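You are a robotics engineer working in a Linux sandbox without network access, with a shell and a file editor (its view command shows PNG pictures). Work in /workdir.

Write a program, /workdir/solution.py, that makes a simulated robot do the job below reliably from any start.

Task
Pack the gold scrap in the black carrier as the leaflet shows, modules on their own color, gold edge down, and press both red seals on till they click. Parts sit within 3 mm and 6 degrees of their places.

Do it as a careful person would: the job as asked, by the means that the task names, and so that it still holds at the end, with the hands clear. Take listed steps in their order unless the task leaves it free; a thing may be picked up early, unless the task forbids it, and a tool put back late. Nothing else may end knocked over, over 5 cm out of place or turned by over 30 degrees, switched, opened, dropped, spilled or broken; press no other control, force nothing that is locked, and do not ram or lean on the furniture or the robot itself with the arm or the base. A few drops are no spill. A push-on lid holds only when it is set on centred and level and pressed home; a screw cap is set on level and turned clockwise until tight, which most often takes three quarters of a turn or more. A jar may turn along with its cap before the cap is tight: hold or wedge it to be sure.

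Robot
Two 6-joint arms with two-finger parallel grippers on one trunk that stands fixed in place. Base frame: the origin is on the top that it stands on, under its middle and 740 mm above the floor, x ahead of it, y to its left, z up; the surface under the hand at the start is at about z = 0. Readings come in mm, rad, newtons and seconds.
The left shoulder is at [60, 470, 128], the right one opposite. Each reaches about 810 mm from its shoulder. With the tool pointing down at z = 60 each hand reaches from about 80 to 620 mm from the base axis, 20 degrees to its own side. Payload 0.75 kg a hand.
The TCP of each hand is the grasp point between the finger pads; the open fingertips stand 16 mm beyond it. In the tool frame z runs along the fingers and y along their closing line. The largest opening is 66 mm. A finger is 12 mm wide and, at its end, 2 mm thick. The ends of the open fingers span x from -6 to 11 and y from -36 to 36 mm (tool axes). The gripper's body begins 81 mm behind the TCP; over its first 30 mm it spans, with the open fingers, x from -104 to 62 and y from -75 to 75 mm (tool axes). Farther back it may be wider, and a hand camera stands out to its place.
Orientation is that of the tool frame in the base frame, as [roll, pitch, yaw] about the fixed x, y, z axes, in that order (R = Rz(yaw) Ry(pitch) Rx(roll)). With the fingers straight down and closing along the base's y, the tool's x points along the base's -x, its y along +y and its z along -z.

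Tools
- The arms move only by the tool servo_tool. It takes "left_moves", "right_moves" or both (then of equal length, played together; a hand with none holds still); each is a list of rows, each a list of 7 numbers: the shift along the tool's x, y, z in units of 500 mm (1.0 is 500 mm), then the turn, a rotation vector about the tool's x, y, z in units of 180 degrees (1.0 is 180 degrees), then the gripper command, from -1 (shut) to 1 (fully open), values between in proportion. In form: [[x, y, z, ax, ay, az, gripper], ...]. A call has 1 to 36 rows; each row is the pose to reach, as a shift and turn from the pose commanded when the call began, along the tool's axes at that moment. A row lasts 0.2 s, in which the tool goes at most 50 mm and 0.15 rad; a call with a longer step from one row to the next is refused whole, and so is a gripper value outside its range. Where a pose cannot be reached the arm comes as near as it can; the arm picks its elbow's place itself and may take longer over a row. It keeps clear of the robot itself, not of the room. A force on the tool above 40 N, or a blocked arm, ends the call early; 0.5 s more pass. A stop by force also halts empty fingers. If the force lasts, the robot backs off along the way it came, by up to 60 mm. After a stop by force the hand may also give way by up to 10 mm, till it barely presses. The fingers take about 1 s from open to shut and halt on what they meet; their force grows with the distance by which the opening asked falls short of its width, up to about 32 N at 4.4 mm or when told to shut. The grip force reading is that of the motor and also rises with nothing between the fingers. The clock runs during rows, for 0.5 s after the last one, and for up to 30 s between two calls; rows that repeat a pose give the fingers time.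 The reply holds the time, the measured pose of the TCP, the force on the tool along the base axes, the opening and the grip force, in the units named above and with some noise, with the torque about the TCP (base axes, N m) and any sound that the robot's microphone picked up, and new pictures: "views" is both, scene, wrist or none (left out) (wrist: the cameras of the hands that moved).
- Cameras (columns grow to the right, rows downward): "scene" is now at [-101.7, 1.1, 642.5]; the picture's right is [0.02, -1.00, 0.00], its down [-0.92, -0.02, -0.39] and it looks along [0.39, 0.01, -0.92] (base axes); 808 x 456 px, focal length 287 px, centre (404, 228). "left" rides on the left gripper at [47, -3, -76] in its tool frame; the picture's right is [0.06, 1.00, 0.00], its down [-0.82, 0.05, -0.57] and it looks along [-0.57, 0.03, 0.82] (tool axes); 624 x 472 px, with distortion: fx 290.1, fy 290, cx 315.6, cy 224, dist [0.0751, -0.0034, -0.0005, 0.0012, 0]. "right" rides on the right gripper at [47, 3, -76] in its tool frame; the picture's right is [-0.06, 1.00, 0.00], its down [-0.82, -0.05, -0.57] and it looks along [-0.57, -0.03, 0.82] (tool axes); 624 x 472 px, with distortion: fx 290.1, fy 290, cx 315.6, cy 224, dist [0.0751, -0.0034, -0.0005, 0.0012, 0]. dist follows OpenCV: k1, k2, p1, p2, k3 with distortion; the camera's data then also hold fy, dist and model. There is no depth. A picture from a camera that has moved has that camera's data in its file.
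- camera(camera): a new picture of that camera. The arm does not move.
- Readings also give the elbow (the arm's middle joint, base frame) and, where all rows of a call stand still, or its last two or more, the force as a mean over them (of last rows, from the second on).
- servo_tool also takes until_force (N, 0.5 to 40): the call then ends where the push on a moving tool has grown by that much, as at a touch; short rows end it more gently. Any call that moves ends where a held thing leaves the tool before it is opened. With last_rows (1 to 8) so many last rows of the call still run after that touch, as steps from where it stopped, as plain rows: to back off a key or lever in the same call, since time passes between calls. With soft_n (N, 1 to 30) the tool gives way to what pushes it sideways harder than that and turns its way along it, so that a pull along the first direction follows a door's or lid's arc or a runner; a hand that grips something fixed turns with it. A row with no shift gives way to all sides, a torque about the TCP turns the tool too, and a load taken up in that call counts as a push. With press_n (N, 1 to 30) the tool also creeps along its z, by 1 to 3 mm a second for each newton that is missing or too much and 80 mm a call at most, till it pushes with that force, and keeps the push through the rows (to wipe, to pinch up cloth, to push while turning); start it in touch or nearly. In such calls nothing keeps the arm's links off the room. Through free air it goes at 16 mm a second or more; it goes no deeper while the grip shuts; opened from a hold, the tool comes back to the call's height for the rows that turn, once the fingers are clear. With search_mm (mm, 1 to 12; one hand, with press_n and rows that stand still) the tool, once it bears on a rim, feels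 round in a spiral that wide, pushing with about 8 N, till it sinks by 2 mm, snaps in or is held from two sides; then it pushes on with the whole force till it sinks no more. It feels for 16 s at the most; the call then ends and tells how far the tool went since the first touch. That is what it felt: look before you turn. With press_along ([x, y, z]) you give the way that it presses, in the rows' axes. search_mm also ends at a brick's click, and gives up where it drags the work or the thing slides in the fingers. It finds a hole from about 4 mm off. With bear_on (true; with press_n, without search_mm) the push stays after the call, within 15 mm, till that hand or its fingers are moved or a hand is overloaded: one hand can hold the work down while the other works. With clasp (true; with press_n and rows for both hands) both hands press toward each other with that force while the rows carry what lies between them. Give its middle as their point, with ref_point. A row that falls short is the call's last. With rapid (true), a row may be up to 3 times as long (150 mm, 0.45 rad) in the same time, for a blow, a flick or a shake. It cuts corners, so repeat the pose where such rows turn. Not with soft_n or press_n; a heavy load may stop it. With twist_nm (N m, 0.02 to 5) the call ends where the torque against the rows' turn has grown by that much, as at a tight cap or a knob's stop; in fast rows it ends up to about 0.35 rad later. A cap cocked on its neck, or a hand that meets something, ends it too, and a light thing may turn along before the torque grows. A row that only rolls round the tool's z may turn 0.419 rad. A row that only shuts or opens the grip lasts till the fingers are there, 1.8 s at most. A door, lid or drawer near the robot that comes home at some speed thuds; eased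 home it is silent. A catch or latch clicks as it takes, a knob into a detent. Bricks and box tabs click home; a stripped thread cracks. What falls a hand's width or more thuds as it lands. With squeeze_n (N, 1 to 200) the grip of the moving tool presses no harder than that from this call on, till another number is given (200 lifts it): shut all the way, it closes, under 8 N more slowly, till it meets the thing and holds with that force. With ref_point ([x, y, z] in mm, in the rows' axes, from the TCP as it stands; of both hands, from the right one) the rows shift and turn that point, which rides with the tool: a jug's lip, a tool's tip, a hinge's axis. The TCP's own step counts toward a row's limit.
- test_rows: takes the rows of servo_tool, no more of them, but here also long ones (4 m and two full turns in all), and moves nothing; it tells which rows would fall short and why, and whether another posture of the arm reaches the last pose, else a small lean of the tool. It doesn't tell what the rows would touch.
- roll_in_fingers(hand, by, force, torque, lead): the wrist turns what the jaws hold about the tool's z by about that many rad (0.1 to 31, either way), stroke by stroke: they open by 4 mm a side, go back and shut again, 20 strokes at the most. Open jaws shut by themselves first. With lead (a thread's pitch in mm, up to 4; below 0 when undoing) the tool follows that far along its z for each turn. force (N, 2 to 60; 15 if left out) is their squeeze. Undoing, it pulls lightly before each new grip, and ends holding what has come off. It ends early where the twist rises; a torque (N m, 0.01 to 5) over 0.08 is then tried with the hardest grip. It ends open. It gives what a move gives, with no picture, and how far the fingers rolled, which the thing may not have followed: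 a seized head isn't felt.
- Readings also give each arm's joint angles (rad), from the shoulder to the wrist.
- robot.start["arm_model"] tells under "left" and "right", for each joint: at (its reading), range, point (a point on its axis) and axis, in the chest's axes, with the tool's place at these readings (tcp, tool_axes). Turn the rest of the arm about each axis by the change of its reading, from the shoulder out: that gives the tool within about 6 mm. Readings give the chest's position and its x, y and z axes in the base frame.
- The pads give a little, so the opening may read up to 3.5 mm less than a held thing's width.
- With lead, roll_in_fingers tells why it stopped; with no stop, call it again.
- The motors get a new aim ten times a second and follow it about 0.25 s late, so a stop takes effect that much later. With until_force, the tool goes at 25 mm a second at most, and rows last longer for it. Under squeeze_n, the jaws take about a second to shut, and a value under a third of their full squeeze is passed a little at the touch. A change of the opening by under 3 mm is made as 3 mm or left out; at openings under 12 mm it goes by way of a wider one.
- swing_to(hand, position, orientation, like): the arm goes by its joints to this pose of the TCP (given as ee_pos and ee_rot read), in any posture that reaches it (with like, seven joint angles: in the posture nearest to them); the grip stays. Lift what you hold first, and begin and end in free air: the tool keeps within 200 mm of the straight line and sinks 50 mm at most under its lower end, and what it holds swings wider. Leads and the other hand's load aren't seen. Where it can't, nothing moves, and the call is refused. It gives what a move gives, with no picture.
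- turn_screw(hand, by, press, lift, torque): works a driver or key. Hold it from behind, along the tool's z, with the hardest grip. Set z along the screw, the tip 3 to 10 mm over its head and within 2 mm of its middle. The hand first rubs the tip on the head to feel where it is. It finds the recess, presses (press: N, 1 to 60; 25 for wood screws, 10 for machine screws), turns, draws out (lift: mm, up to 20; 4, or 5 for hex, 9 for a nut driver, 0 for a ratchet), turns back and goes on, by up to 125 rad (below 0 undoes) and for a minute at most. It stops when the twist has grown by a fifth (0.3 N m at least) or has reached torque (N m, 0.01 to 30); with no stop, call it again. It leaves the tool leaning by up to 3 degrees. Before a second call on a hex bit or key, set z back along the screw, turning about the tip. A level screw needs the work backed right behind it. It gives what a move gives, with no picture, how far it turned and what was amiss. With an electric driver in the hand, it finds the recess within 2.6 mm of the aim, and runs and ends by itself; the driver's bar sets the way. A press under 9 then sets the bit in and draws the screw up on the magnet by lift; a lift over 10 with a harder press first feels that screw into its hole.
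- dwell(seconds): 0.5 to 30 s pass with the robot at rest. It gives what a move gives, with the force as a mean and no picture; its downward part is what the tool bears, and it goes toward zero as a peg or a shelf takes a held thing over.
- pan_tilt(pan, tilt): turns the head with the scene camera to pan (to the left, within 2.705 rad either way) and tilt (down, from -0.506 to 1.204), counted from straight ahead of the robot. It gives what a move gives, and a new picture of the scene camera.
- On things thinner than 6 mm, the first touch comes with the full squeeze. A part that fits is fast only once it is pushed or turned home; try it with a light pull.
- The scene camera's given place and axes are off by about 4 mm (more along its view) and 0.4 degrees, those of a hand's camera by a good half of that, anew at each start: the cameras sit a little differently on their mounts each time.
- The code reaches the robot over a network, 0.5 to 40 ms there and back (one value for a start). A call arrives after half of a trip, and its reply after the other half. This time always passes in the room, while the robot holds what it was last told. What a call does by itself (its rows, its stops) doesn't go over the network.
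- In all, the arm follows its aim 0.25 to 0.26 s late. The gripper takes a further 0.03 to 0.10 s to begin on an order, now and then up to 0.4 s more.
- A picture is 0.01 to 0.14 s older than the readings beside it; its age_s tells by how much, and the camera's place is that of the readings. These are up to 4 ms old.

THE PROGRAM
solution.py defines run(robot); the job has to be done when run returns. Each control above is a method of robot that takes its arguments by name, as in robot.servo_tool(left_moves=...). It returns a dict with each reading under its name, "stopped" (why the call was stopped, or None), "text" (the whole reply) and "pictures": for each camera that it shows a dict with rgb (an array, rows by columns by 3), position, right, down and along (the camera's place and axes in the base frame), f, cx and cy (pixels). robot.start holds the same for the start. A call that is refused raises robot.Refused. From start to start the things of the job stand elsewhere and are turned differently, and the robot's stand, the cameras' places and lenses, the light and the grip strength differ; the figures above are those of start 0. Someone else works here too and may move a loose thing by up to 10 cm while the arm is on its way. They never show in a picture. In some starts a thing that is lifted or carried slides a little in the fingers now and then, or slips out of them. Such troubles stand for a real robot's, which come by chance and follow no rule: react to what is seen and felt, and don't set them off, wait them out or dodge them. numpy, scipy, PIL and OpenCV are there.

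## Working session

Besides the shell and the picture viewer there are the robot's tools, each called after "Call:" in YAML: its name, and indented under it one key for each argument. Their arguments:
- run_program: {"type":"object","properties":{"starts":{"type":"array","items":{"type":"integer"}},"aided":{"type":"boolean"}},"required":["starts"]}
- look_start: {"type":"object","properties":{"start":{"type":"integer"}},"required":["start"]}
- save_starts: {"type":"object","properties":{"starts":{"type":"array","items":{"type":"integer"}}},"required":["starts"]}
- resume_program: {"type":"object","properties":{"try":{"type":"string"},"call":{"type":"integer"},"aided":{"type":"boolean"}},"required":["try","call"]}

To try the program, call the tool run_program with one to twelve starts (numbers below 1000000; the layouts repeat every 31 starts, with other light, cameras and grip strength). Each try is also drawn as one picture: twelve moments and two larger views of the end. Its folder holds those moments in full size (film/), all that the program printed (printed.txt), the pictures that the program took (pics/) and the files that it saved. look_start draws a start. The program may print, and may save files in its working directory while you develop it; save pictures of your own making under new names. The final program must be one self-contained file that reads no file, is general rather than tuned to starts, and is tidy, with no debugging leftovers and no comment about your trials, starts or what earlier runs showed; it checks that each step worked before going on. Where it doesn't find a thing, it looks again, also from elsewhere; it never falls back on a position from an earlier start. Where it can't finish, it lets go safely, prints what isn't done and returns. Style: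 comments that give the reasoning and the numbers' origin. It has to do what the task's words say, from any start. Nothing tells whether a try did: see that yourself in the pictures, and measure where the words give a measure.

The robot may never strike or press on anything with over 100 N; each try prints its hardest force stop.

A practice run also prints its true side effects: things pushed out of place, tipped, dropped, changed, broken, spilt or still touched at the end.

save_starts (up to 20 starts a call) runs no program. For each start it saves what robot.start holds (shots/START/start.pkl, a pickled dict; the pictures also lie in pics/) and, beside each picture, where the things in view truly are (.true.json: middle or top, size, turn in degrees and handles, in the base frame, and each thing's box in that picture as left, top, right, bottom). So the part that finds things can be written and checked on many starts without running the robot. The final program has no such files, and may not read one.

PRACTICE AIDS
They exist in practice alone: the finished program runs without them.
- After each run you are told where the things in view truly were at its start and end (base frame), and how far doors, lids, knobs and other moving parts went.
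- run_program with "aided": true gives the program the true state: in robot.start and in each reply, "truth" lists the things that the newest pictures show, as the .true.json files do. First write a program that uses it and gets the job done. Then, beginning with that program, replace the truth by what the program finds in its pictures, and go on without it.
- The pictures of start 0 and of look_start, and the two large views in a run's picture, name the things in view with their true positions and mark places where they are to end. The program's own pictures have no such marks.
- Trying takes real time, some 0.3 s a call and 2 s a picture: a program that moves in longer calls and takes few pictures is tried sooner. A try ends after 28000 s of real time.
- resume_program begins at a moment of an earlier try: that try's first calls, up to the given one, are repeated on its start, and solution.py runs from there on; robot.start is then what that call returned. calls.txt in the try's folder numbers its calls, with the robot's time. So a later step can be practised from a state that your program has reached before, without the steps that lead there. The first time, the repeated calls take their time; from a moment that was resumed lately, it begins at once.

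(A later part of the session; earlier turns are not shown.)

View /workdir/v/a.png

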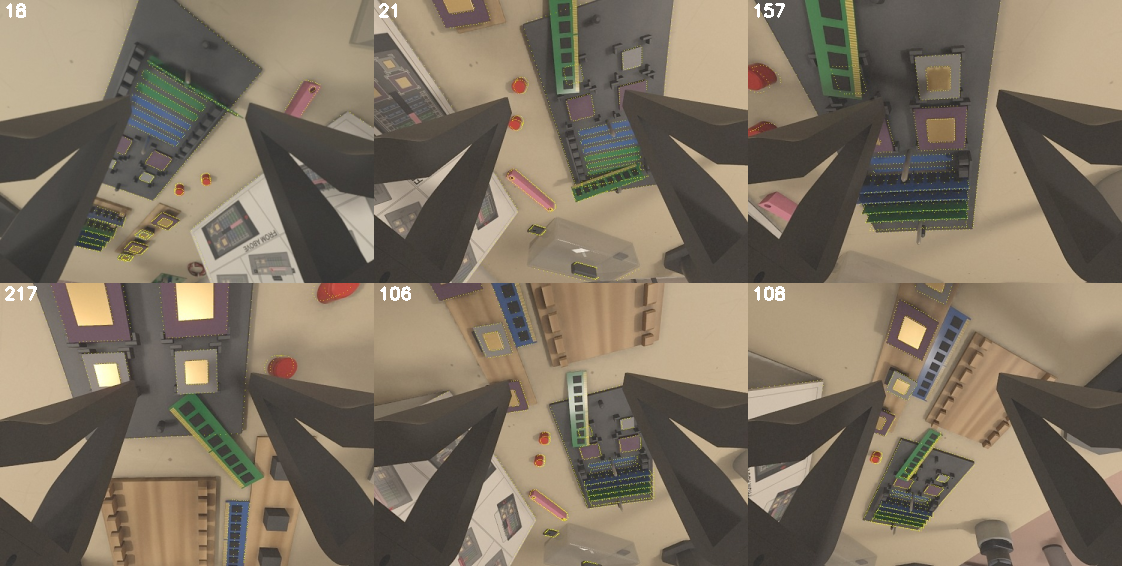

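```bash
cd /workdir; wc -l src/*; cat src/s1_math.py src/s2_shapes.py
```

```text
  120 src/s1_math.py
  265 src/s2_shapes.py
  368 src/s3_vision.py
  213 src/s4_arms.py
  362 src/s5_cell.py
  147 src/s6_plan.py
  454 src/s7_job.py
 1929 total
"""Pack the gold scrap: modules, chips, keeper bar, lid and seals, in the leaflet's order.

The arms' readings are off by millimetres and degrees while the seats leave
about 1 mm of play, so nothing is placed by the readings alone.  Edge models of
the things are fitted to every picture, and one Kalman filter estimates both
where the things are and how far each joint's reading is off.

Units are mm, rad and N.  A pose is a 4x4 matrix.
"""
import contextlib
import copy
import functools
import itertools
import re

import cv2
import numpy as np
from scipy.ndimage import gaussian_filter1d, maximum_filter
from scipy.spatial.distance import cdist
from scipy.spatial.transform import Rotation

# ----------------------------------------------------------------------------
# Poses
# ----------------------------------------------------------------------------
EYE = np.eye(4)
UP = np.array([0.0, 0, 1])
DEG = np.pi / 180


def pose(rot=EYE[:3, :3], pos=(0, 0, 0)):
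    T = np.eye(4)
    T[:3, :3], T[:3, 3] = rot, pos
    return T


def shift(x=0.0, y=0.0, z=0.0):
    return pose(pos=(x, y, z))


def turn(axis, angle):
    """A turn about the x (0), y (1) or z (2) axis."""
    T = np.eye(4)
    i, j = (axis + 1) % 3, (axis + 2) % 3
    T[i, i] = T[j, j] = np.cos(angle)
    T[j, i] = np.sin(angle)
    T[i, j] = -T[j, i]
    return T


def inv(T):
    return pose(T[:3, :3].T, -T[:3, :3].T @ T[:3, 3])


def apply(T, points):
    return np.asarray(points, float) @ T[:3, :3].T + T[:3, 3]


def rotvec(T):
    sine = np.array([T[2, 1] - T[1, 2], T[0, 2] - T[2, 0], T[1, 0] - T[0, 1]]) / 2
    angle = np.arctan2(norm(sine), (T[0, 0] + T[1, 1] + T[2, 2] - 1) / 2)
    return sine / np.sinc(angle / np.pi) if angle < 3 else Rotation.from_matrix(T[:3, :3]).as_rotvec()


def nudged(T, d):
    """T shifted by d[:3] and turned by d[3:] about its own origin, both in its parent's axes."""
    return pose(cv2.Rodrigues(np.array(d[3:], float))[0] @ T[:3, :3], T[:3, 3] + d[:3])


def gap(A, B):
    """The nudge that takes B to A."""
    return np.r_[A[:3, 3] - B[:3, 3], rotvec(A[:3, :3] @ B[:3, :3].T)]


def raised(T, height):
    return shift(z=height) @ T


def flattened(T):
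    """T set level on the table."""
    return shift(*T[:2, 3]) @ turn(2, np.arctan2(T[1, 0], T[0, 0]))


def norm(v):
    return np.linalg.norm(v, axis=-1)


def unit(v):
    return v / (norm(v)[..., None] + 1e-12)


# ----------------------------------------------------------------------------
# Arm kinematics (link lengths and joint ranges as robot.start["arm_model"] gives them)
# ----------------------------------------------------------------------------
DOWN = turn(1, np.pi)               # fingers down, hand camera on the robot's side
UPPER_ARM = np.array([60.0, 0, 300])
FOREARM, HAND = 300.0, 199.74
JOINT_MIN = np.array([-3.0, -1.75, 0.45, -3.0, 0.25, -3.0])  # elbow and wrist are kept off
JOINT_MAX = np.array([3.0, 1.18, 3.05, 3.0, 2.15, 3.0])      # their singular, straight poses


def forward(shoulder, q):
    upper = turn(2, q[0]) @ turn(1, q[1])
    fore = upper @ shift(*UPPER_ARM) @ turn(1, q[2]) @ shift(z=FOREARM)
    return shift(*shoulder) @ fore @ turn(2, q[3]) @ turn(1, q[4]) @ turn(2, q[5]) @ shift(z=HAND)


def inverse(shoulder, T):
    """Elbow-up joint angles for a tool pose; out of reach, those of the stretched arm."""
    wrist = T[:3, 3] - T[:3, 2] * HAND - shoulder
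    upper, bend = norm(UPPER_ARM), np.arctan2(UPPER_ARM[0], UPPER_ARM[2])
    elbow = np.arccos(np.clip((wrist @ wrist - upper ** 2 - FOREARM ** 2) / (2 * upper * FOREARM), -1, 1))
    q0 = np.arctan2(wrist[1], wrist[0])
    q1 = (np.arctan2(norm(wrist[:2]), wrist[2]) - bend
          - np.arctan2(FOREARM * np.sin(elbow), upper + FOREARM * np.cos(elbow)))
    q2 = elbow + bend
    M = (turn(2, q0) @ turn(1, q1 + q2))[:3, :3].T @ T[:3, :3]
    return np.array([q0, q1, q2, np.arctan2(M[1, 2], M[0, 2]), np.arccos(np.clip(M[2, 2], -1, 1)),
                     np.arctan2(M[2, 1], -M[2, 0])])


# ----------------------------------------------------------------------------
# What the things look like (sizes measured in close-up pictures)
# ----------------------------------------------------------------------------
# A tint weighs log(R), log(G), log(B) so that it falls across a thing's edge, from inside to
# outside.  Weights that sum to zero do not respond to shading or to shadows.
DARK = np.array([-1, -1, -1]) / 3
LIGHT = -DARK
GREEN = np.array([-0.8, 1.0, -0.2])
BLUE = np.array([-0.8, -0.2, 1.0])
PURPLE = np.array([0.8, -1.4, 0.6])
GOLD = np.array([0.7, 0.3, -1.0])
GREY = np.array([-0.5, 0.2, 0.9])
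PINK = np.array([0.8, -1.0, 0.2])
RED = np.array([1.0, -1.0, 0.0])
WHITE = np.array([-0.4, 0.0, 1.2])


def rectangle(x, y, half_x, half_y):
    return np.array([x, y]) + np.array([[1, -1], [1, 1], [-1, 1], [-1, -1]]) * [half_x, half_y]


def circle(x, y, radius, sides=24):
    a = 2 * np.pi * np.arange(sides) / sides
    return np.array([x, y]) + radius / np.cos(np.pi / sides) ** 0.5 * np.c_[np.cos(a), np.sin(a)]


def rounded(z0, z1, radius, bottom=True):
    """The (inset, height) profile of a side whose edges are rounded off."""
    a = np.linspace(0, np.pi / 2, 4)
    low = [(radius * (1 - s), z0 + radius * (1 - c)) for s, c in zip(np.sin(a), np.cos(a))]
    high = [(radius * (1 - c), z1 - radius * (1 - s)) for s, c in zip(np.sin(a), np.cos(a))]
    return (low if bottom else [(0, z0)]) + high


class Shape:
    """Solid boxes, which hide and obstruct, and sample points along the edges that show."""

    def __init__(self, colour=None, anchor=(0, 0, 0), blob=0, extent=0, period=360, spread=0.1, contrast=0.3):
        # For searches: a patch of this colour, about blob wide, lies round the anchor.  The outline
        # reaches extent from there, repeats after period degrees and stands out by contrast.
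        self.colour, self.anchor, self.blob, self.extent = colour, np.array(anchor, float), blob, extent
        self.period, self.spread, self.contrast = period, np.array([spread, spread, 0.3]), contrast
        self.boxes = np.zeros((0, 6))      # middle and half size
        self.samples = np.zeros((0, 19))   # point, tangent, both faces' normals, outward, tint, line
        self.lines = 0

    def box(self, x, y, half_x, half_y, z0, z1):
        self.boxes = np.vstack([self.boxes, [x, y, (z0 + z1) / 2, half_x, half_y, (z1 - z0) / 2]])

    def edge(self, a, b, normal_1, normal_2, out, tint, step, frame=EYE):
        """An edge shows where just one of its two faces is turned to the camera."""
        a, b = np.array(a, float), np.array(b, float)
        count = max(1, int(round(norm(b - a) / step)))
        points = a + ((np.arange(count) + 1) / (count + 1))[:, None] * (b - a)
        axes = np.array([unit(b - a), normal_1, normal_2, unit(np.array(out, float))]) @ frame[:3, :3].T
        rest = np.tile(np.r_[axes.ravel(), tint, self.lines], (count, 1))
        self.samples = np.vstack([self.samples, np.c_[apply(frame, points), rest]])

    def prism(self, corners, profile, tint, step=3.0, frame=EYE):
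        """The outline of a convex body; with a profile of one point, of a flat patch."""
        profile = np.array(profile, float)
        rise = np.diff(profile, axis=0)
        slopes = np.vstack([[0, -1], unit(np.c_[rise[:, 1], rise[:, 0]]), [0, 1]])
        along = unit(np.roll(corners, -1, 0) - corners)
        sides = np.c_[along[:, 1], -along[:, 0]]
        for i, side in enumerate(sides):
            a, b = corners[i], corners[(i + 1) % len(corners)]
            for (inset, z), below, above in zip(profile, slopes, slopes[1:]):
                n1, n2 = np.r_[side * below[0], below[1]], np.r_[side * above[0], above[1]]
                self.edge(np.r_[a - inset * side, z], np.r_[b - inset * side, z], n1, n2,
                          n1 + n2 + 1e-3 * np.r_[side, 0], tint, step, frame)
            if profile[-1, 1] - profile[0, 1] > 6 and (len(corners) > 4 or len(profile) == 2):
                n1, n2 = np.r_[sides[i - 1], 0], np.r_[side, 0]
                self.edge(np.r_[a, profile[0, 1]], np.r_[a, profile[-1, 1]], n1, n2, n1 + n2, tint, step, frame)
            self.lines += len(corners) == 4 or i % 6 == 5

    def patch(self, corners, z, tint, step=3.0, frame=EYE):
        self.prism(corners, [(0, z)], tint, step, frame)

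    def surface(self, step=5.0):
        """Points all over the solid boxes, for clearance checks."""
        parts = []
        for box in self.boxes:
            axes = [np.linspace(-1, 1, int(np.ceil(2 * h / step)) + 1) for h in box[3:]]
            grid = np.stack(np.meshgrid(*axes), -1).reshape(-1, 3)
            parts.append(box[:3] + grid[abs(grid).max(1) == 1] * box[3:])
        return np.vstack(parts)


# The carrier's frame: the origin under its middle, x toward the chips.
FLOOR = 8.0
SLOT_X = -100.0 + 20 * np.arange(6)     # three green stripes, then three blue ones
SLOT_TOP, SLOT_END = 26.0, 67.5
PAD_X = {"large chip": 48.0, "small chip": 99.0}
PAD_Y, PAD_TOP, GUIDE_TOP = 38.0, 13.45, 19.0
CHIP_HALF = {"large chip": 24.5, "small chip": 17.5}
BAR_X, HOLE_X, POST_TOP = -50.0, 63.0, 52.0
STUD_X, STUD_TOP, SEAL_SEAT = 152.0, 24.5, 13.2
MODULES = ("green module", "blue module")
MODULE_HALF, MODULE_HEIGHT, PITCH = 66.6, 30.0, 15.75    # its eight packages are PITCH apart
PINS, PLATE_TOP = 3.3, 7.1              # heights on a chip
BAR_HEIGHT, SEAL_HEIGHT, SEAL_RADIUS = 15.6, 17.0, 8.85
LID_TOP, HANDLE_TOP, TAB_TOP = 56.0, 74.0, 4.0
RACK_Y, RACK_FLOOR = -65.0 + 26 * np.arange(6), 8.0
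PEDESTAL_TOP = 16.0                     # the chips wait on foam blocks
LEAFLET_LEAN = 30 * DEG
TABLE_X, TABLE_Y = (-80, 720), 720      # as far as either arm can work


# Each shape's colour, used to seed searches, is (log R/G, log B/G, log brightness) less the table's.
def carrier_shape():
    s = Shape((-0.10, 0.21, -0.76), (0, 0, FLOOR), 250, 190, 360, 0.06)
    s.box(0, 0, 168, 84, 0, FLOOR)
    s.prism(rectangle(0, 0, 168, 84), rounded(0, FLOOR, 2.0), DARK, 6)
    for i, x in enumerate(SLOT_X):
        s.patch(rectangle(x, 0, 6.05, 50), FLOOR, GREEN if i < 3 else BLUE, 4)
    for side in (-1, 1):
        s.box(BAR_X, side * 63.5, 62, 7.5, FLOOR, SLOT_TOP)
        s.box(BAR_X + side * HOLE_X, 0, 3, 3, FLOOR, POST_TOP)
        s.box(side * STUD_X, 0, 4, 4, FLOOR, STUD_TOP)
        for kind, tint in (("large chip", PURPLE), ("small chip", LIGHT)):
            x, half = PAD_X[kind], CHIP_HALF[kind]
            s.box(x, side * PAD_Y, half - 6, half - 6, FLOOR, PAD_TOP)
            s.patch(rectangle(x, side * PAD_Y, half - 6, half - 6), PAD_TOP, tint)
            for cx, cy in rectangle(x, side * PAD_Y, half - 1.25, half - 1.25):
                s.box(cx, cy, 4.75, 4.75, FLOOR, GUIDE_TOP)
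    return s


def rack_shape():
    """The wooden rack with its modules in it."""
    s = Shape((0.05, -0.02, -0.7), (0, 0, RACK_FLOOR), 150, 105, 180, 0.1)
    s.box(0, 0, 72, 79, 0, RACK_FLOOR)
    s.prism(rectangle(0, 0, 72, 79), [(0, 0), (0, RACK_FLOOR)], DARK, 8)
    for side in (-1, 1):
        s.box(side * 55, 0, 6, 79, RACK_FLOOR, 20)
    for y in RACK_Y:
        s.prism(rectangle(0, y, MODULE_HALF, 1.3), [(0, RACK_FLOOR), (0, RACK_FLOOR + MODULE_HEIGHT)], DARK, 8)
    return s


def module_shape(tint, colour):
    s = Shape(colour, (0, 0, MODULE_HEIGHT), 18, 67, 180, 0.22, 0.4)
    s.box(0, 0, MODULE_HALF, 0.65, 0, MODULE_HEIGHT)
    s.box(0, 0, MODULE_HALF - 6, 1.9, 8, 21)
    lit = (tint + LIGHT) / 2
    for end in (-1, 1):     # from above, only the rim's ends tell where along its length it is
        s.edge((end * MODULE_HALF, -0.6, MODULE_HEIGHT), (end * MODULE_HALF, 0.6, MODULE_HEIGHT),
               (-end * 0.5, 0, 0.87), (0, 0, 0), (end, 0, 0), tint, 0.4)
        s.lines += 1
    for side in (-1, 1):
        for end in (-1, 1):
            a, b = (0, side * 0.65, MODULE_HEIGHT), (end * MODULE_HALF, side * 0.65, MODULE_HEIGHT)
            s.edge(a, b, UP, (0, side, 0), (0, side, 0), tint, 4)
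            s.edge(a, b, -UP, (0, side, 0), (0, side, 0), lit, 6)
            s.lines += 1

        def mark(start, end, depth, out, tint, step):
            # The glossy face mirrors its surroundings when seen more than 60 degrees off its normal.
            s.edge((start[0], side * depth, start[1]), (end[0], side * depth, end[1]),
                   (0, side * 0.87, -0.5), (0, 0, 0), out, tint, step)

        for end in (-1, 1):
            mark((end * MODULE_HALF, 6), (end * MODULE_HALF, MODULE_HEIGHT), 0, (end, 0, 0), tint, 3)
            s.lines += 1
        mark((-64, 5.1), (64, 5.1), 0.7, UP, GOLD, 6)
        s.lines += 1
        for x in PITCH * np.arange(-3.5, 4):    # the black packages
            mark((x - 5.5, 21), (x + 5.5, 21), 0.65, -UP, lit, 11)
            mark((x - 5.5, 8), (x - 5.5, 21), 1.3, (1, 0, 0), lit, 13)
            mark((x + 5.5, 8), (x + 5.5, 21), 1.3, (-1, 0, 0), lit, 13)
        s.lines += 1
    return s


def chip_shape(half, tint, profile):
    s = Shape((0.13, -0.29, -0.40), (0, 0, 8), half, 1.4 * half, 90, 0.08, 0.2)
    s.box(0, 0, half, half, PINS, PLATE_TOP)
    s.box(0, 0, half - 2, half - 2, 0, PINS)
    s.prism(rectangle(0, 0, half, half), profile, tint)
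    s.prism(rectangle(0, 0, 0.547 * half, 0.547 * half), [(0, PLATE_TOP), (0, 8)], GOLD, 2.5)
    return s


def bar_shape():
    s = Shape((0.52, 0.34, -0.40), (0, 0, BAR_HEIGHT), 100, 70, 180, 0.2)
    s.box(0, 0, 70, 7.9, 0, BAR_HEIGHT)
    s.prism(rectangle(0, 0, 70, 7.9), [(0, 0), (0, BAR_HEIGHT)], PINK)
    for side in (-1, 1):
        s.patch(circle(side * HOLE_X, 0, 3.75, 12), BAR_HEIGHT, DARK)
    return s


def lid_shape(tabs):
    """The handle, the clear shell's top edges and the black tabs, which do not show against the carrier."""
    s = Shape((-0.04, 0.10, -0.35), (0, 0, LID_TOP), 170, 170, 180, 0.05)
    s.box(0, 0, 130, 76, 0, LID_TOP)
    s.box(0, 0, 35, 9, LID_TOP, HANDLE_TOP)
    s.prism(rectangle(0, 0, 34.7, 8.9), rounded(LID_TOP - 1.5, HANDLE_TOP, 3.0), DARK)
    corners = np.c_[rectangle(0, 0, 126.7, 75.4), np.full(4, LID_TOP - 0.3)]
    for a, b in zip(corners, np.roll(corners, 1, 0)):
        side = unit((a + b) * (1, 1, 0))
        s.edge(a, b, side, UP, side + UP, DARK, 14)
        s.lines += 1
    for side in (-1, 1):
        s.box(side * 148, 0, 18, 16, 0, TAB_TOP)
        if tabs:
            s.prism(rectangle(side * 148, 0, 18, 16.1), [(0, 0), (0, TAB_TOP)], DARK)
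    return s


def seal_shape():
    """A cap as high as it is wide: only the groove under its top tells which way it lies."""
    s = Shape((1.13, 0.07, -0.74), (0, 0, 0.7 * SEAL_HEIGHT), 20, 15, 1, 0.3, 0.7)
    s.box(0, 0, SEAL_RADIUS - 1, SEAL_RADIUS - 1, 0, SEAL_HEIGHT)
    rim = circle(0, 0, SEAL_RADIUS)
    s.prism(rim, [(0, 0), (0, SEAL_HEIGHT - 0.7), (0.7, SEAL_HEIGHT)], RED, 2.5)
    for a, b in zip(rim, np.roll(rim, -1, 0)):
        s.edge(np.r_[a, 12.9], np.r_[b, 12.9], np.r_[unit(a + b), 0], (0, 0, 0), UP, LIGHT, 2.5)
    return s


def leaflet_shape():
    """A board that leans back; the origin is the middle of its front edge on the table."""
    s = Shape((-0.06, 0.13, 0.06), (15, 0, 30), 400, 230, 150, 0.05, 0.15)
    for z in range(0, 265, 15):
        front = (z + 5) * np.tan(LEAFLET_LEAN)
        s.box((front + 195) / 2, 0, (195 - front) / 2, 211, z, z + 15)
    face = turn(1, LEAFLET_LEAN - np.pi / 2)
    for side in (-1, 1):
        s.edge((0, side * 210, 0), (160, side * 210, 0), (0, 0, 1), (0, 0, -1), (0, side, 0), WHITE, 5, face)
        s.lines += 1
    s.edge((0, -210, 0), (0, 210, 0), (0, 0, 1), (0, 0, -1), (-1, 0, 0), WHITE, 10, face)
    return s


# One finger's outline as the hand camera sees it, in the tool frame with y from the finger's pad.
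FINGER = np.array([[18.29, 24.11, -34.79], [7.95, 2.0, 16.0], [7.95, -0.05, 16.0], [-1.7, -0.1, 16.0],
                   [-28.52, 7.43, -57.33]])
TIP = np.array([3.0, 0, 16])            # the middle between the fingertips
OPEN = 66.0


def fingers_shape():
    """The open fingers' sharp edges: they tell how the hand camera really sits on its mount."""
    s = Shape()
    for side in (-1, 1):
        for a, b, out in (((16.8, 20.96, -27.5), (8.77, 3.72, 12.5), (1, 0, 1)),
                          ((7.9, -0.01, 16.0), (2.6, -0.08, 15.95), (0, -1, 0)),
                          ((-3.64, 0.46, 10.5), (-25.95, 6.71, -50.3), (0, -1, 0))):
            a, b = (np.array([a, b]) + (0, OPEN / 2, 0)) * (1, side, 1)
            s.edge(a, b, (0, 0, 1), (0, 0, -1), np.multiply(out, (1, side, 1)), DARK, norm(b - a) / 20)
            s.lines += 1
    return s


SHAPES = {"carrier": carrier_shape(),
          "green module": module_shape(GREEN, (-0.55, -0.20, -0.9)),
          "blue module": module_shape(BLUE, (-0.35, 0.55, -0.8)),
          "large chip": chip_shape(CHIP_HALF["large chip"], PURPLE, [(0, PINS), (0, PLATE_TOP)]),
          "small chip": chip_shape(CHIP_HALF["small chip"], GREY, [(0, PLATE_TOP)]),    # its sides look black
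          "bar": bar_shape(), "lid": lid_shape(True), "lid over carrier": lid_shape(False), "seal": seal_shape(),
          "rack": rack_shape(), "leaflet": leaflet_shape(), "fingers": fingers_shape()}
```

```bash
cd /workdir; cat src/s3_vision.py
```

```text
# ----------------------------------------------------------------------------
# Estimation
# ----------------------------------------------------------------------------
# Standard deviations of a pose: x, y, z, then turns about x, y, z.
RESTING = np.array([6, 6, 0.2, 0.001, 0.001, 0.08])     # on a level support, place roughly known
LEVEL = np.array([8, 8, 8, 0.005, 0.005, 0.08])         # the same at an unknown height
PROPPED = np.array([6, 6, 6, 0.2, 0.2, 0.2])            # may lie askew
PUSHED = np.array([6, 6, 0, 0, 0, 0.08])                # added when a thing may have been moved
FIXED = np.full(6, 1e-4)
CHANCE = 0.3        # so much of a wrong outline meets edges by chance; what is hidden counts as much


class Filter:
    """One Gaussian over all unknowns, which come in blocks of six."""

    def __init__(self, like=None):
        self.x, self.P = (like.x.copy(), like.P.copy()) if like else (np.zeros(0), np.zeros((0, 0)))

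    def add(self, sigma):
        block = np.arange(6) + len(self.x)
        self.x, self.P = np.pad(self.x, (0, 6)), np.pad(self.P, (0, 6))
        self.loosen(block, sigma)
        return block

    def loosen(self, block, sigma):
        """Add doubt: six deviations, or rows that each give one direction."""
        rows = np.diag(sigma) if np.ndim(sigma) == 1 else sigma
        self.P[np.ix_(block, block)] += rows.T @ rows

    def forget(self, block, sigma, keep=0.0):
        self.x[block] *= keep
        self.P[block] *= keep
        self.P[:, block] *= keep
        self.loosen(block, np.multiply(sigma, np.sqrt(1 - keep ** 2)))

    def accept(self, fit):
        prior = self.P[np.ix_(fit.active, fit.active)]
        gain = np.linalg.solve(prior, self.P[fit.active]).T
        self.x = self.x + gain @ (fit.x - self.x)[fit.active]
        self.P = self.P - gain @ (prior - fit.covariance) @ gain.T
        self.P = (self.P + self.P.T) / 2


class Thing:
    """Something with a shape, on the table or riding on a parent (an arm or the carrier)."""

    def __init__(self, kalman, kind, T, sigma=RESTING, parent=None):
        self.kalman, self.kind, self.shape = kalman, kind, SHAPES[kind]
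        self.block = kalman.add(sigma)
        self.base, self.parent = T, parent
        self.packed = self.lost = False
        self.taken_from = None

    def put(self, T, sigma, parent=None):
        self.base, self.parent = T, parent
        self.kalman.forget(self.block, sigma)

    def local(self, x=None):
        return nudged(self.base, (self.kalman.x if x is None else x)[self.block])

    def world(self, x=None):
        return self.local(x) if self.parent is None else self.parent.world(x) @ self.local(x)

    def centre(self, x=None):
        return apply(self.world(x), self.shape.boxes[0, :3])

    def unknowns(self):
        return self.block if self.parent is None else np.r_[self.block, self.parent.unknowns()]


def hidden(points, eye, boxes, grow):
    """Which points have one of the boxes between them and the eye."""
    ray = eye - points
    ray[abs(ray) < 1e-9] = 1e-9
    half = boxes[:, 3:] + grow
    a = (boxes[:, :3] - half - points[:, None]) / ray[:, None]
    b = (boxes[:, :3] + half - points[:, None]) / ray[:, None]
    enter, leave = np.minimum(a, b).max(2), np.maximum(a, b).min(2)
    return ((enter < leave) & (leave * norm(ray)[:, None] > 3) & (enter < 1)).any(1)


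def camera_pose(picture):
    axes = np.array([picture["right"], picture["down"], picture["along"]]).T
    return pose(Rotation.from_matrix(axes).as_matrix(), picture["position"])


class View:
    """A picture, the camera's pose as a function of the unknowns, and the hands that may be in the way."""

    def __init__(self, picture, placed, unknowns, hands=()):
        self.hands = list(hands)
        self.rgb = picture["rgb"].astype(np.float32)
        self.focal = np.array([picture["f"], picture.get("fy", picture["f"])])
        self.centre = np.array([picture["cx"], picture["cy"]])
        self.dist = picture.get("dist", np.zeros(5))
        self.world, self.unknowns = placed, unknowns
        self.free = np.ones(self.rgb.shape[:2], np.uint8)

    def project(self, points):
        xy = points[..., :2] / np.maximum(points[..., 2:], 1)
        x, y = xy[..., 0], xy[..., 1]
        k1, k2, p1, p2 = self.dist[:4]
        r = np.minimum(x * x + y * y, 6)
        skew = np.stack([2 * p1 * x * y + p2 * (r + 2 * x * x), p1 * (r + 2 * y * y) + 2 * p2 * x * y], -1)
        return (xy * (1 + k1 * r + k2 * r * r)[..., None] + skew) * self.focal + self.centre

    def sample(self, image, uv, border=cv2.BORDER_REPLICATE):
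        return cv2.remap(image, np.clip(uv, -1e4, 1e4).astype(np.float32), None, cv2.INTER_LINEAR, borderMode=border)

    def logs(self, blur):
        return np.log(cv2.GaussianBlur(self.rgb, (0, 0), blur) + 8)

    def mask_fingers(self, mount, width):
        for side in (-1, 1):
            outline = np.vstack([np.linspace(a, b, 12) for a, b in zip(FINGER, FINGER[1:])])
            outline = np.vstack([[27, 60, -44], [27, 14, -44], outline])
            uv = self.project(apply(inv(mount), (outline + (0, width / 2, 0)) * (1, side, 1)))
            far = self.centre[0] + side * 700
            polygon = np.vstack([[far, uv[0, 1]], uv, [uv[-1, 0], 700], [far, 700]])
            cv2.fillPoly(self.free, [np.round(polygon).astype(np.int32)], 0)
        self.free = cv2.erode(self.free, np.ones((7, 7), np.uint8))

    def without(self, things):
        """A copy in which these things' bodies are masked like the fingers."""
        view = copy.copy(self)
        view.free = self.free.copy()
        for thing in things:
            box = thing.shape.boxes[0]
            corners = box[:3] + (box[3:] + 1) * np.array(list(itertools.product((-1, 1), repeat=3)))
            corners = apply(inv(self.world()) @ thing.world(), corners)
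            if corners[:, 2].min() > 20:
                cv2.fillConvexPoly(view.free, cv2.convexHull(np.round(self.project(corners)).astype(np.int32)), 0)
        return view

    def outline(self, shape, X, others=(), masked=True):
        """The edge samples that should show at pose X in the camera's frame; pixels; outward normals."""
        rows = shape.samples
        eye = inv(X)[:3, 3]
        back = eye - rows[:, :3]
        rows = rows[((rows[:, 6:9] * back).sum(1) > 0) != ((rows[:, 9:12] * back).sum(1) > 0)]
        points = apply(X, rows[:, :3])
        uv = self.project(points)
        size = np.array(self.free.shape[::-1])
        keep = (points[:, 2] > 20) & (uv > 3).all(1) & (uv < size - 4).all(1)
        if masked:
            pixel = np.clip(np.round(uv).astype(int), 0, size - 1)
            keep &= self.free[pixel[:, 1], pixel[:, 0]] > 0
        if keep.any() and len(shape.boxes):
            keep[keep] = ~hidden(rows[keep, :3], eye, shape.boxes, -0.4)
        for Y, boxes in others:
            if keep.any():
                keep[keep] = ~hidden(apply(inv(Y), points[keep]), inv(Y)[:3, 3], boxes, 0.6)
        rows, uv = rows[keep], uv[keep]
        along = unit(self.project(apply(X, rows[:, :3] + 0.05 * rows[:, 3:6])) - uv)
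        normal = np.c_[along[:, 1], -along[:, 0]]
        out = self.project(apply(X, rows[:, :3] + 0.05 * rows[:, 12:15])) - uv
        return rows, uv, normal * np.sign((out * normal).sum(1))[:, None]

    def edges(self, uv, normal, tint, reach):
        """How far along each normal the tint falls most, in pixels, and by how much it falls."""
        steps = np.arange(-reach - 4, reach + 4.1, 0.5)
        line = uv[:, None] + steps[:, None] * normal[:, None]
        along = np.c_[-normal[:, 1], normal[:, 0]][:, None]
        profile = sum(self.sample(self.rgb, line + d * along) for d in (-1.3, 0, 1.3)) / 3
        smooth = gaussian_filter1d(profile, 1.5, axis=1)
        level = (np.log(smooth + 8) * tint[:, None]).sum(2)
        fall = np.minimum(level[:, 5:-11] - level[:, 11:-5], 1.0) * (1 - 0.3 * (steps[8:-8] / reach) ** 2)
        i, k = np.arange(len(uv)), fall.argmax(1) + 8
        # The logarithm would pull a blurred edge to its darker side, so the fine place comes
        # from the plain colour difference between the two sides.
        contrast = smooth[i, k - 4] - smooth[i, k + 4]
        slope = -(gaussian_filter1d(profile, 1.6, axis=1, order=1) * contrast[:, None]).sum(2)
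        near = k[:, None] + np.arange(-3, 4)
        k = near[i, slope[i[:, None], near].argmax(1)]
        a, b, c = slope[i, k - 1], slope[i, k], slope[i, k + 1]
        fine = np.clip(0.5 * (a - c) / np.minimum(a - 2 * b + c, -1e-6), -1, 1)
        return steps[k] + 0.5 * fine, fall.max(1) * ((b >= a) & (b >= c))

    def table_colour(self):
        logs, valid, _ = self.from_above(np.array([330.0, 0, 0]), 400, 8)
        logs = logs[valid] if valid.sum() > 50 else np.log(self.rgb[::8, ::8] + 8).reshape(-1, 3)
        colours = np.c_[logs[:, 0] - logs[:, 1], logs[:, 2] - logs[:, 1], logs.mean(1)]
        colours = colours[colours[:, 2] >= np.median(colours[:, 2])]    # the table is bright,
        colours = colours[colours[:, 1] <= np.median(colours[:, 1])]    # and yellower than paper or the lid
        return np.median(colours, 0)

    def from_above(self, middle, radius, cell):
        """The picture laid out on the level plane through middle: log colours, validity, points."""
        span = np.arange(-int(radius / cell), int(radius / cell) + 1) * cell
        grid = middle + np.stack([*np.meshgrid(span, span), np.zeros((len(span),) * 2)], -1)
        points = apply(inv(self.world()), grid)
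        uv = self.project(points)
        blur = 0.5 * cell * self.focal[0] / norm(middle - self.world()[:3, 3])
        colours = self.sample(cv2.GaussianBlur(self.rgb, (0, 0), max(blur, 0.5)), uv)
        valid = (self.sample(self.free, uv, cv2.BORDER_CONSTANT) > 0) & (points[..., 2] > 20)
        return np.log(colours + 8), valid, grid


class Fit:
    """The unknowns that best explain a thing's edges in a picture, given what was known before."""

    def __init__(self, kalman, view, thing, around, guess=None):
        self.view, self.thing, self.x = view, thing, kalman.x.copy()
        self.active = np.unique(np.r_[view.unknowns, thing.unknowns()])
        self.prior_x, self.covariance = kalman.x[self.active], kalman.P[np.ix_(self.active, self.active)]
        self.prior = np.linalg.inv(self.covariance)
        self.hits = self.share = self.evidence = self.expected = self.surprise = 0
        shape = thing.shape
        if thing.kind == "lid" and any(t.kind == "carrier" and norm((t.centre() - thing.centre())[:2]) < 100 for t in around):
            shape = SHAPES["lid over carrier"]
        if guess is not None:
            self.solve(*view.outline(shape, inv(view.world()) @ guess), 1000)
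        # From a guess or from a wide search, edges are sought ever closer (in pixels).
        for reach in (None, 4, 3, 2, 2) if guess is None else (10, 7, 5, 4, 3, 2, 2):
            others = [(inv(view.world(self.x)) @ t.world(self.x), t.shape.boxes)
                      for t in around + view.hands if t is not thing]
            rows, uv, normal = view.outline(shape, self.relative(self.x), others, thing.kind != "fingers")
            self.expected = len(rows)
            if len(rows) < 6:
                return
            if reach is None:
                every = len(rows) // 130 + 1
                self.search(rows[::every], uv[::every], normal[::every], self.unclaimed(around))
                continue
            offset, fall = view.edges(uv, normal, rows[:, 15:18], reach)
            clear = fall > 0.06             # about three times the grain of a dim picture
            miss = self.solve(rows[clear], (uv + offset[:, None] * normal)[clear], normal[clear], reach)
        hit = abs(miss) < 0.9
        self.hits = int(hit.sum())
        self.share = self.hits / (self.expected + 3)    # a mere scrap of outline counts less
        line = rows[:, 18].astype(int)                  # in the evidence, short and long lines weigh alike
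        self.evidence = (np.minimum(fall, 0.3) / 0.3 / np.bincount(line)[line])[clear][hit].sum()
        self.evidence -= CHANCE * len(set(line))
        moved = self.x[self.active] - self.prior_x
        self.surprise = np.sqrt(moved @ self.prior @ moved)

    def unclaimed(self, around):
        """Where the picture's edges may be this thing's: not on the fingers, nor on the next module's rim."""
        free = self.view.free | (self.thing.kind == "fingers")
        for other in around:
            if other is not self.thing and other.kind in MODULES and self.thing.kind in MODULES:
                rim = np.linspace((-MODULE_HALF, 0, MODULE_HEIGHT), (MODULE_HALF, 0, MODULE_HEIGHT), 12)
                rim = apply(inv(self.view.world(self.x)) @ other.world(self.x), rim)
                cv2.polylines(free, [np.round(self.view.project(rim[rim[:, 2] > 20])).astype(np.int32)], False, 0, 7)
        return free

    def search(self, rows, uv, normal, free):
        """Try poses all over the filter's doubt, breed from those that lie on edges, and keep the best."""
        chain, X = self.chain(), self.relative(self.x)
        doubt = chain @ self.covariance @ chain.T
        root = np.linalg.cholesky(doubt + 1e-14 * np.eye(6))
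        pixels = self.misses(rows, uv, normal)[1] @ root        # how far one deviation moves each sample
        if norm(pixels).max() < 1:
            return
        line = rows[:, 18].astype(int)
        weight = np.bincount(line)[line] ** -0.5
        points, random = rows[:, :3] @ X[:3, :3].T, np.random.default_rng(0)
        tries = np.vstack([np.zeros(6), 1.4 * random.normal(size=(1500, 6))])
        for blur in (2.4, 1.6, 1.0, 0.7):
            d = tries @ root.T
            turned = np.einsum("nij,kj->nki", Rotation.from_rotvec(d[:, 3:]).as_matrix(), points)
            at = self.view.project(turned + (X[:3, 3] + d[:, :3])[:, None])
            logs, step = self.view.logs(blur), 1.5 * blur * normal
            fall = ((self.view.sample(logs, at - step) - self.view.sample(logs, at + step)) * rows[:, 15:18]).sum(2)
            merit = (np.clip(fall / 0.3, 0, 1) - CHANCE) * self.view.sample(free, at, cv2.BORDER_CONSTANT)
            # Three deviations from the expected pose must be paid for with a tenth of the outline.
            score = merit @ weight / weight.sum() - (tries ** 2).sum(1) / 90
            best = tries[np.argsort(-score)[:20]]
            spread = np.linalg.cholesky(np.linalg.inv(4 * np.eye(6) + pixels.T @ pixels / len(rows) / (blur / 2) ** 2))
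            tries = np.vstack([best, np.repeat(best, 25, 0) + random.normal(size=(500, 6)) @ spread.T])
        self.x[self.active] += self.covariance @ chain.T @ np.linalg.solve(doubt, root @ best[0])

    def relative(self, x):
        return inv(self.view.world(x)) @ self.thing.world(x)

    def chain(self):
        """How the thing's pose before the camera changes with each unknown."""
        X = self.relative(self.x)
        return np.array([gap(self.relative(self.x + d), X) for d in np.eye(len(self.x))[self.active] * 1e-5]).T * 1e5

    def misses(self, rows, uv, normal):
        """How far the model's edges lie beyond the found ones, and how that changes with the pose."""
        X = self.relative(self.x)
        points = apply(X, rows[:, :3])
        miss = ((self.view.project(points) - uv) * normal).sum(1)
        by_point = np.stack([((self.view.project(points + d) - uv) * normal).sum(1) - miss
                             for d in np.eye(3) * 1e-3], 1) * 1e3
        return miss, np.c_[by_point, np.cross(points - X[:3, 3], by_point)]

    def solve(self, rows, uv, normal, reach):
        chain = self.chain()
        line = rows[:, 18].astype(int)
        # Grain is 0.3 px a sample; light and blur shift a whole line by some 0.25 px.
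        variance = 0.3 ** 2 + 0.25 ** 2 * np.bincount(line, minlength=1)[line]
        for tighter in (1, 2, 3, 4):
            miss, jacobian = self.misses(rows, uv, normal)
            jacobian = jacobian @ chain
            weight = 1 / (1 + (miss * tighter / (1.5 * reach)) ** 2) ** 2 / variance
            self.covariance = np.linalg.inv(self.prior + jacobian.T @ (jacobian * weight[:, None]))
            self.x[self.active] -= self.covariance @ (self.prior @ (self.x[self.active] - self.prior_x)
                                                      + jacobian.T @ (weight * miss))
        return miss


def seeds(view, shape, height, middle, radius, around):
    """Where, on the level plane at this height, the shape's colour is densest; the best first."""
    cell = 2.0
    logs, valid, grid = view.from_above(np.r_[middle[:2], height], radius, cell)
    valid &= (grid[..., 0] > TABLE_X[0]) & (grid[..., 0] < TABLE_X[1]) & (abs(grid[..., 1]) < TABLE_Y)
    colours = np.stack([logs[..., 0] - logs[..., 1], logs[..., 2] - logs[..., 1], logs.mean(2)], -1)
    off = (colours - view.table_colour() - shape.colour) / shape.spread
    size = max(3, int(shape.blob / cell))
    density = cv2.GaussianBlur(np.exp(-0.5 * (off ** 2).sum(2)) * valid, (0, 0), size / 3.5)
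    peaks = (density == maximum_filter(density, size // 2 + 1)) & (density > 0.08)
    points = grid[peaks][np.argsort(-density[peaks])]
    eye = view.world()[:3, 3]
    for thing in around:
        back = inv(thing.world())
        points = points[~hidden(apply(back, points), apply(back, eye), thing.shape.boxes, -1.0)]
    return points


def match(view, shape, seed, turns, radius):
    """Slide the shape's outline, in each of these orientations, round a seed: best (score, pose)."""
    camera = view.world()
    eye = camera[:3, 3]
    cell = max(norm(seed - eye) / view.focal[0], shape.extent / 120, radius / 60)
    reach = int(radius / cell)
    logs, valid, _ = view.from_above(seed, radius + 1.7 * shape.extent + 8 * cell, cell)
    middle, levels, best = len(valid) // 2, {}, (0.0, shift(*seed) @ turns[0] @ shift(*-shape.anchor))

    def window(image, at):
        return image[at[1] - reach:at[1] + reach + 1, at[0] - reach:at[0] + reach + 1]

    def lay(points):
        return (eye + (points - eye) * ((seed[2] - eye[2]) / (points[:, 2] - eye[2]))[:, None] - seed)[:, :2] / cell

    for rotation in turns:
        T = shift(*seed) @ rotation @ shift(*-shape.anchor)
        rows, _, _ = view.outline(shape, inv(camera) @ T, masked=False)
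        rows = rows[::len(rows) // 120 + 1]
        at = lay(apply(T, rows[:, :3]))
        along = unit(lay(apply(T, rows[:, :3] + 0.05 * rows[:, 3:6])) - at)
        normal = np.c_[along[:, 1], -along[:, 0]]
        normal *= np.sign(((lay(apply(T, rows[:, :3] + 0.05 * rows[:, 12:15])) - at) * normal).sum(1))[:, None]
        ends = np.round(np.stack([at - 1.1 * normal, at + 1.8 * normal], 1)).astype(int) + middle
        score = np.zeros((2 * reach + 1,) * 2, np.float32)
        for (inner, outer), tint in zip(np.clip(ends, reach, 2 * middle - reach), rows[:, 15:18]):
            key = tint.tobytes()
            if key not in levels:
                levels[key] = np.where(valid, logs @ tint.astype(np.float32), np.nan) / shape.contrast
            fall = window(levels[key], inner) - window(levels[key], outer)
            score += np.fmin(np.fmax(fall, 0), 1)           # what the fingers hide counts nothing
        row, column = np.unravel_index(score.argmax(), score.shape)
        if score.max() / (len(rows) + 3) > best[0]:
            best = (score.max() / (len(rows) + 3), shift((column - reach) * cell, (row - reach) * cell) @ T)
    return best


def align(view, shape, T, radius, span):
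    """The best match within radius of pose T and span degrees about the upright: coarse, then fine."""
    step = min(15.0, 500 / shape.extent)                    # turns the outline's ends by about 9 mm
    for _ in range(2):
        angles = np.arange(-(span // step), span // step + 1) * step * DEG
        turns = [turn(2, a) @ pose(T[:3, :3]) for a in angles]
        score, T = match(view, shape, apply(T, shape.anchor), turns, radius)
        radius, span, step = 8 + 0.2 * radius, min(span, step), step / 3
    return score, T
```

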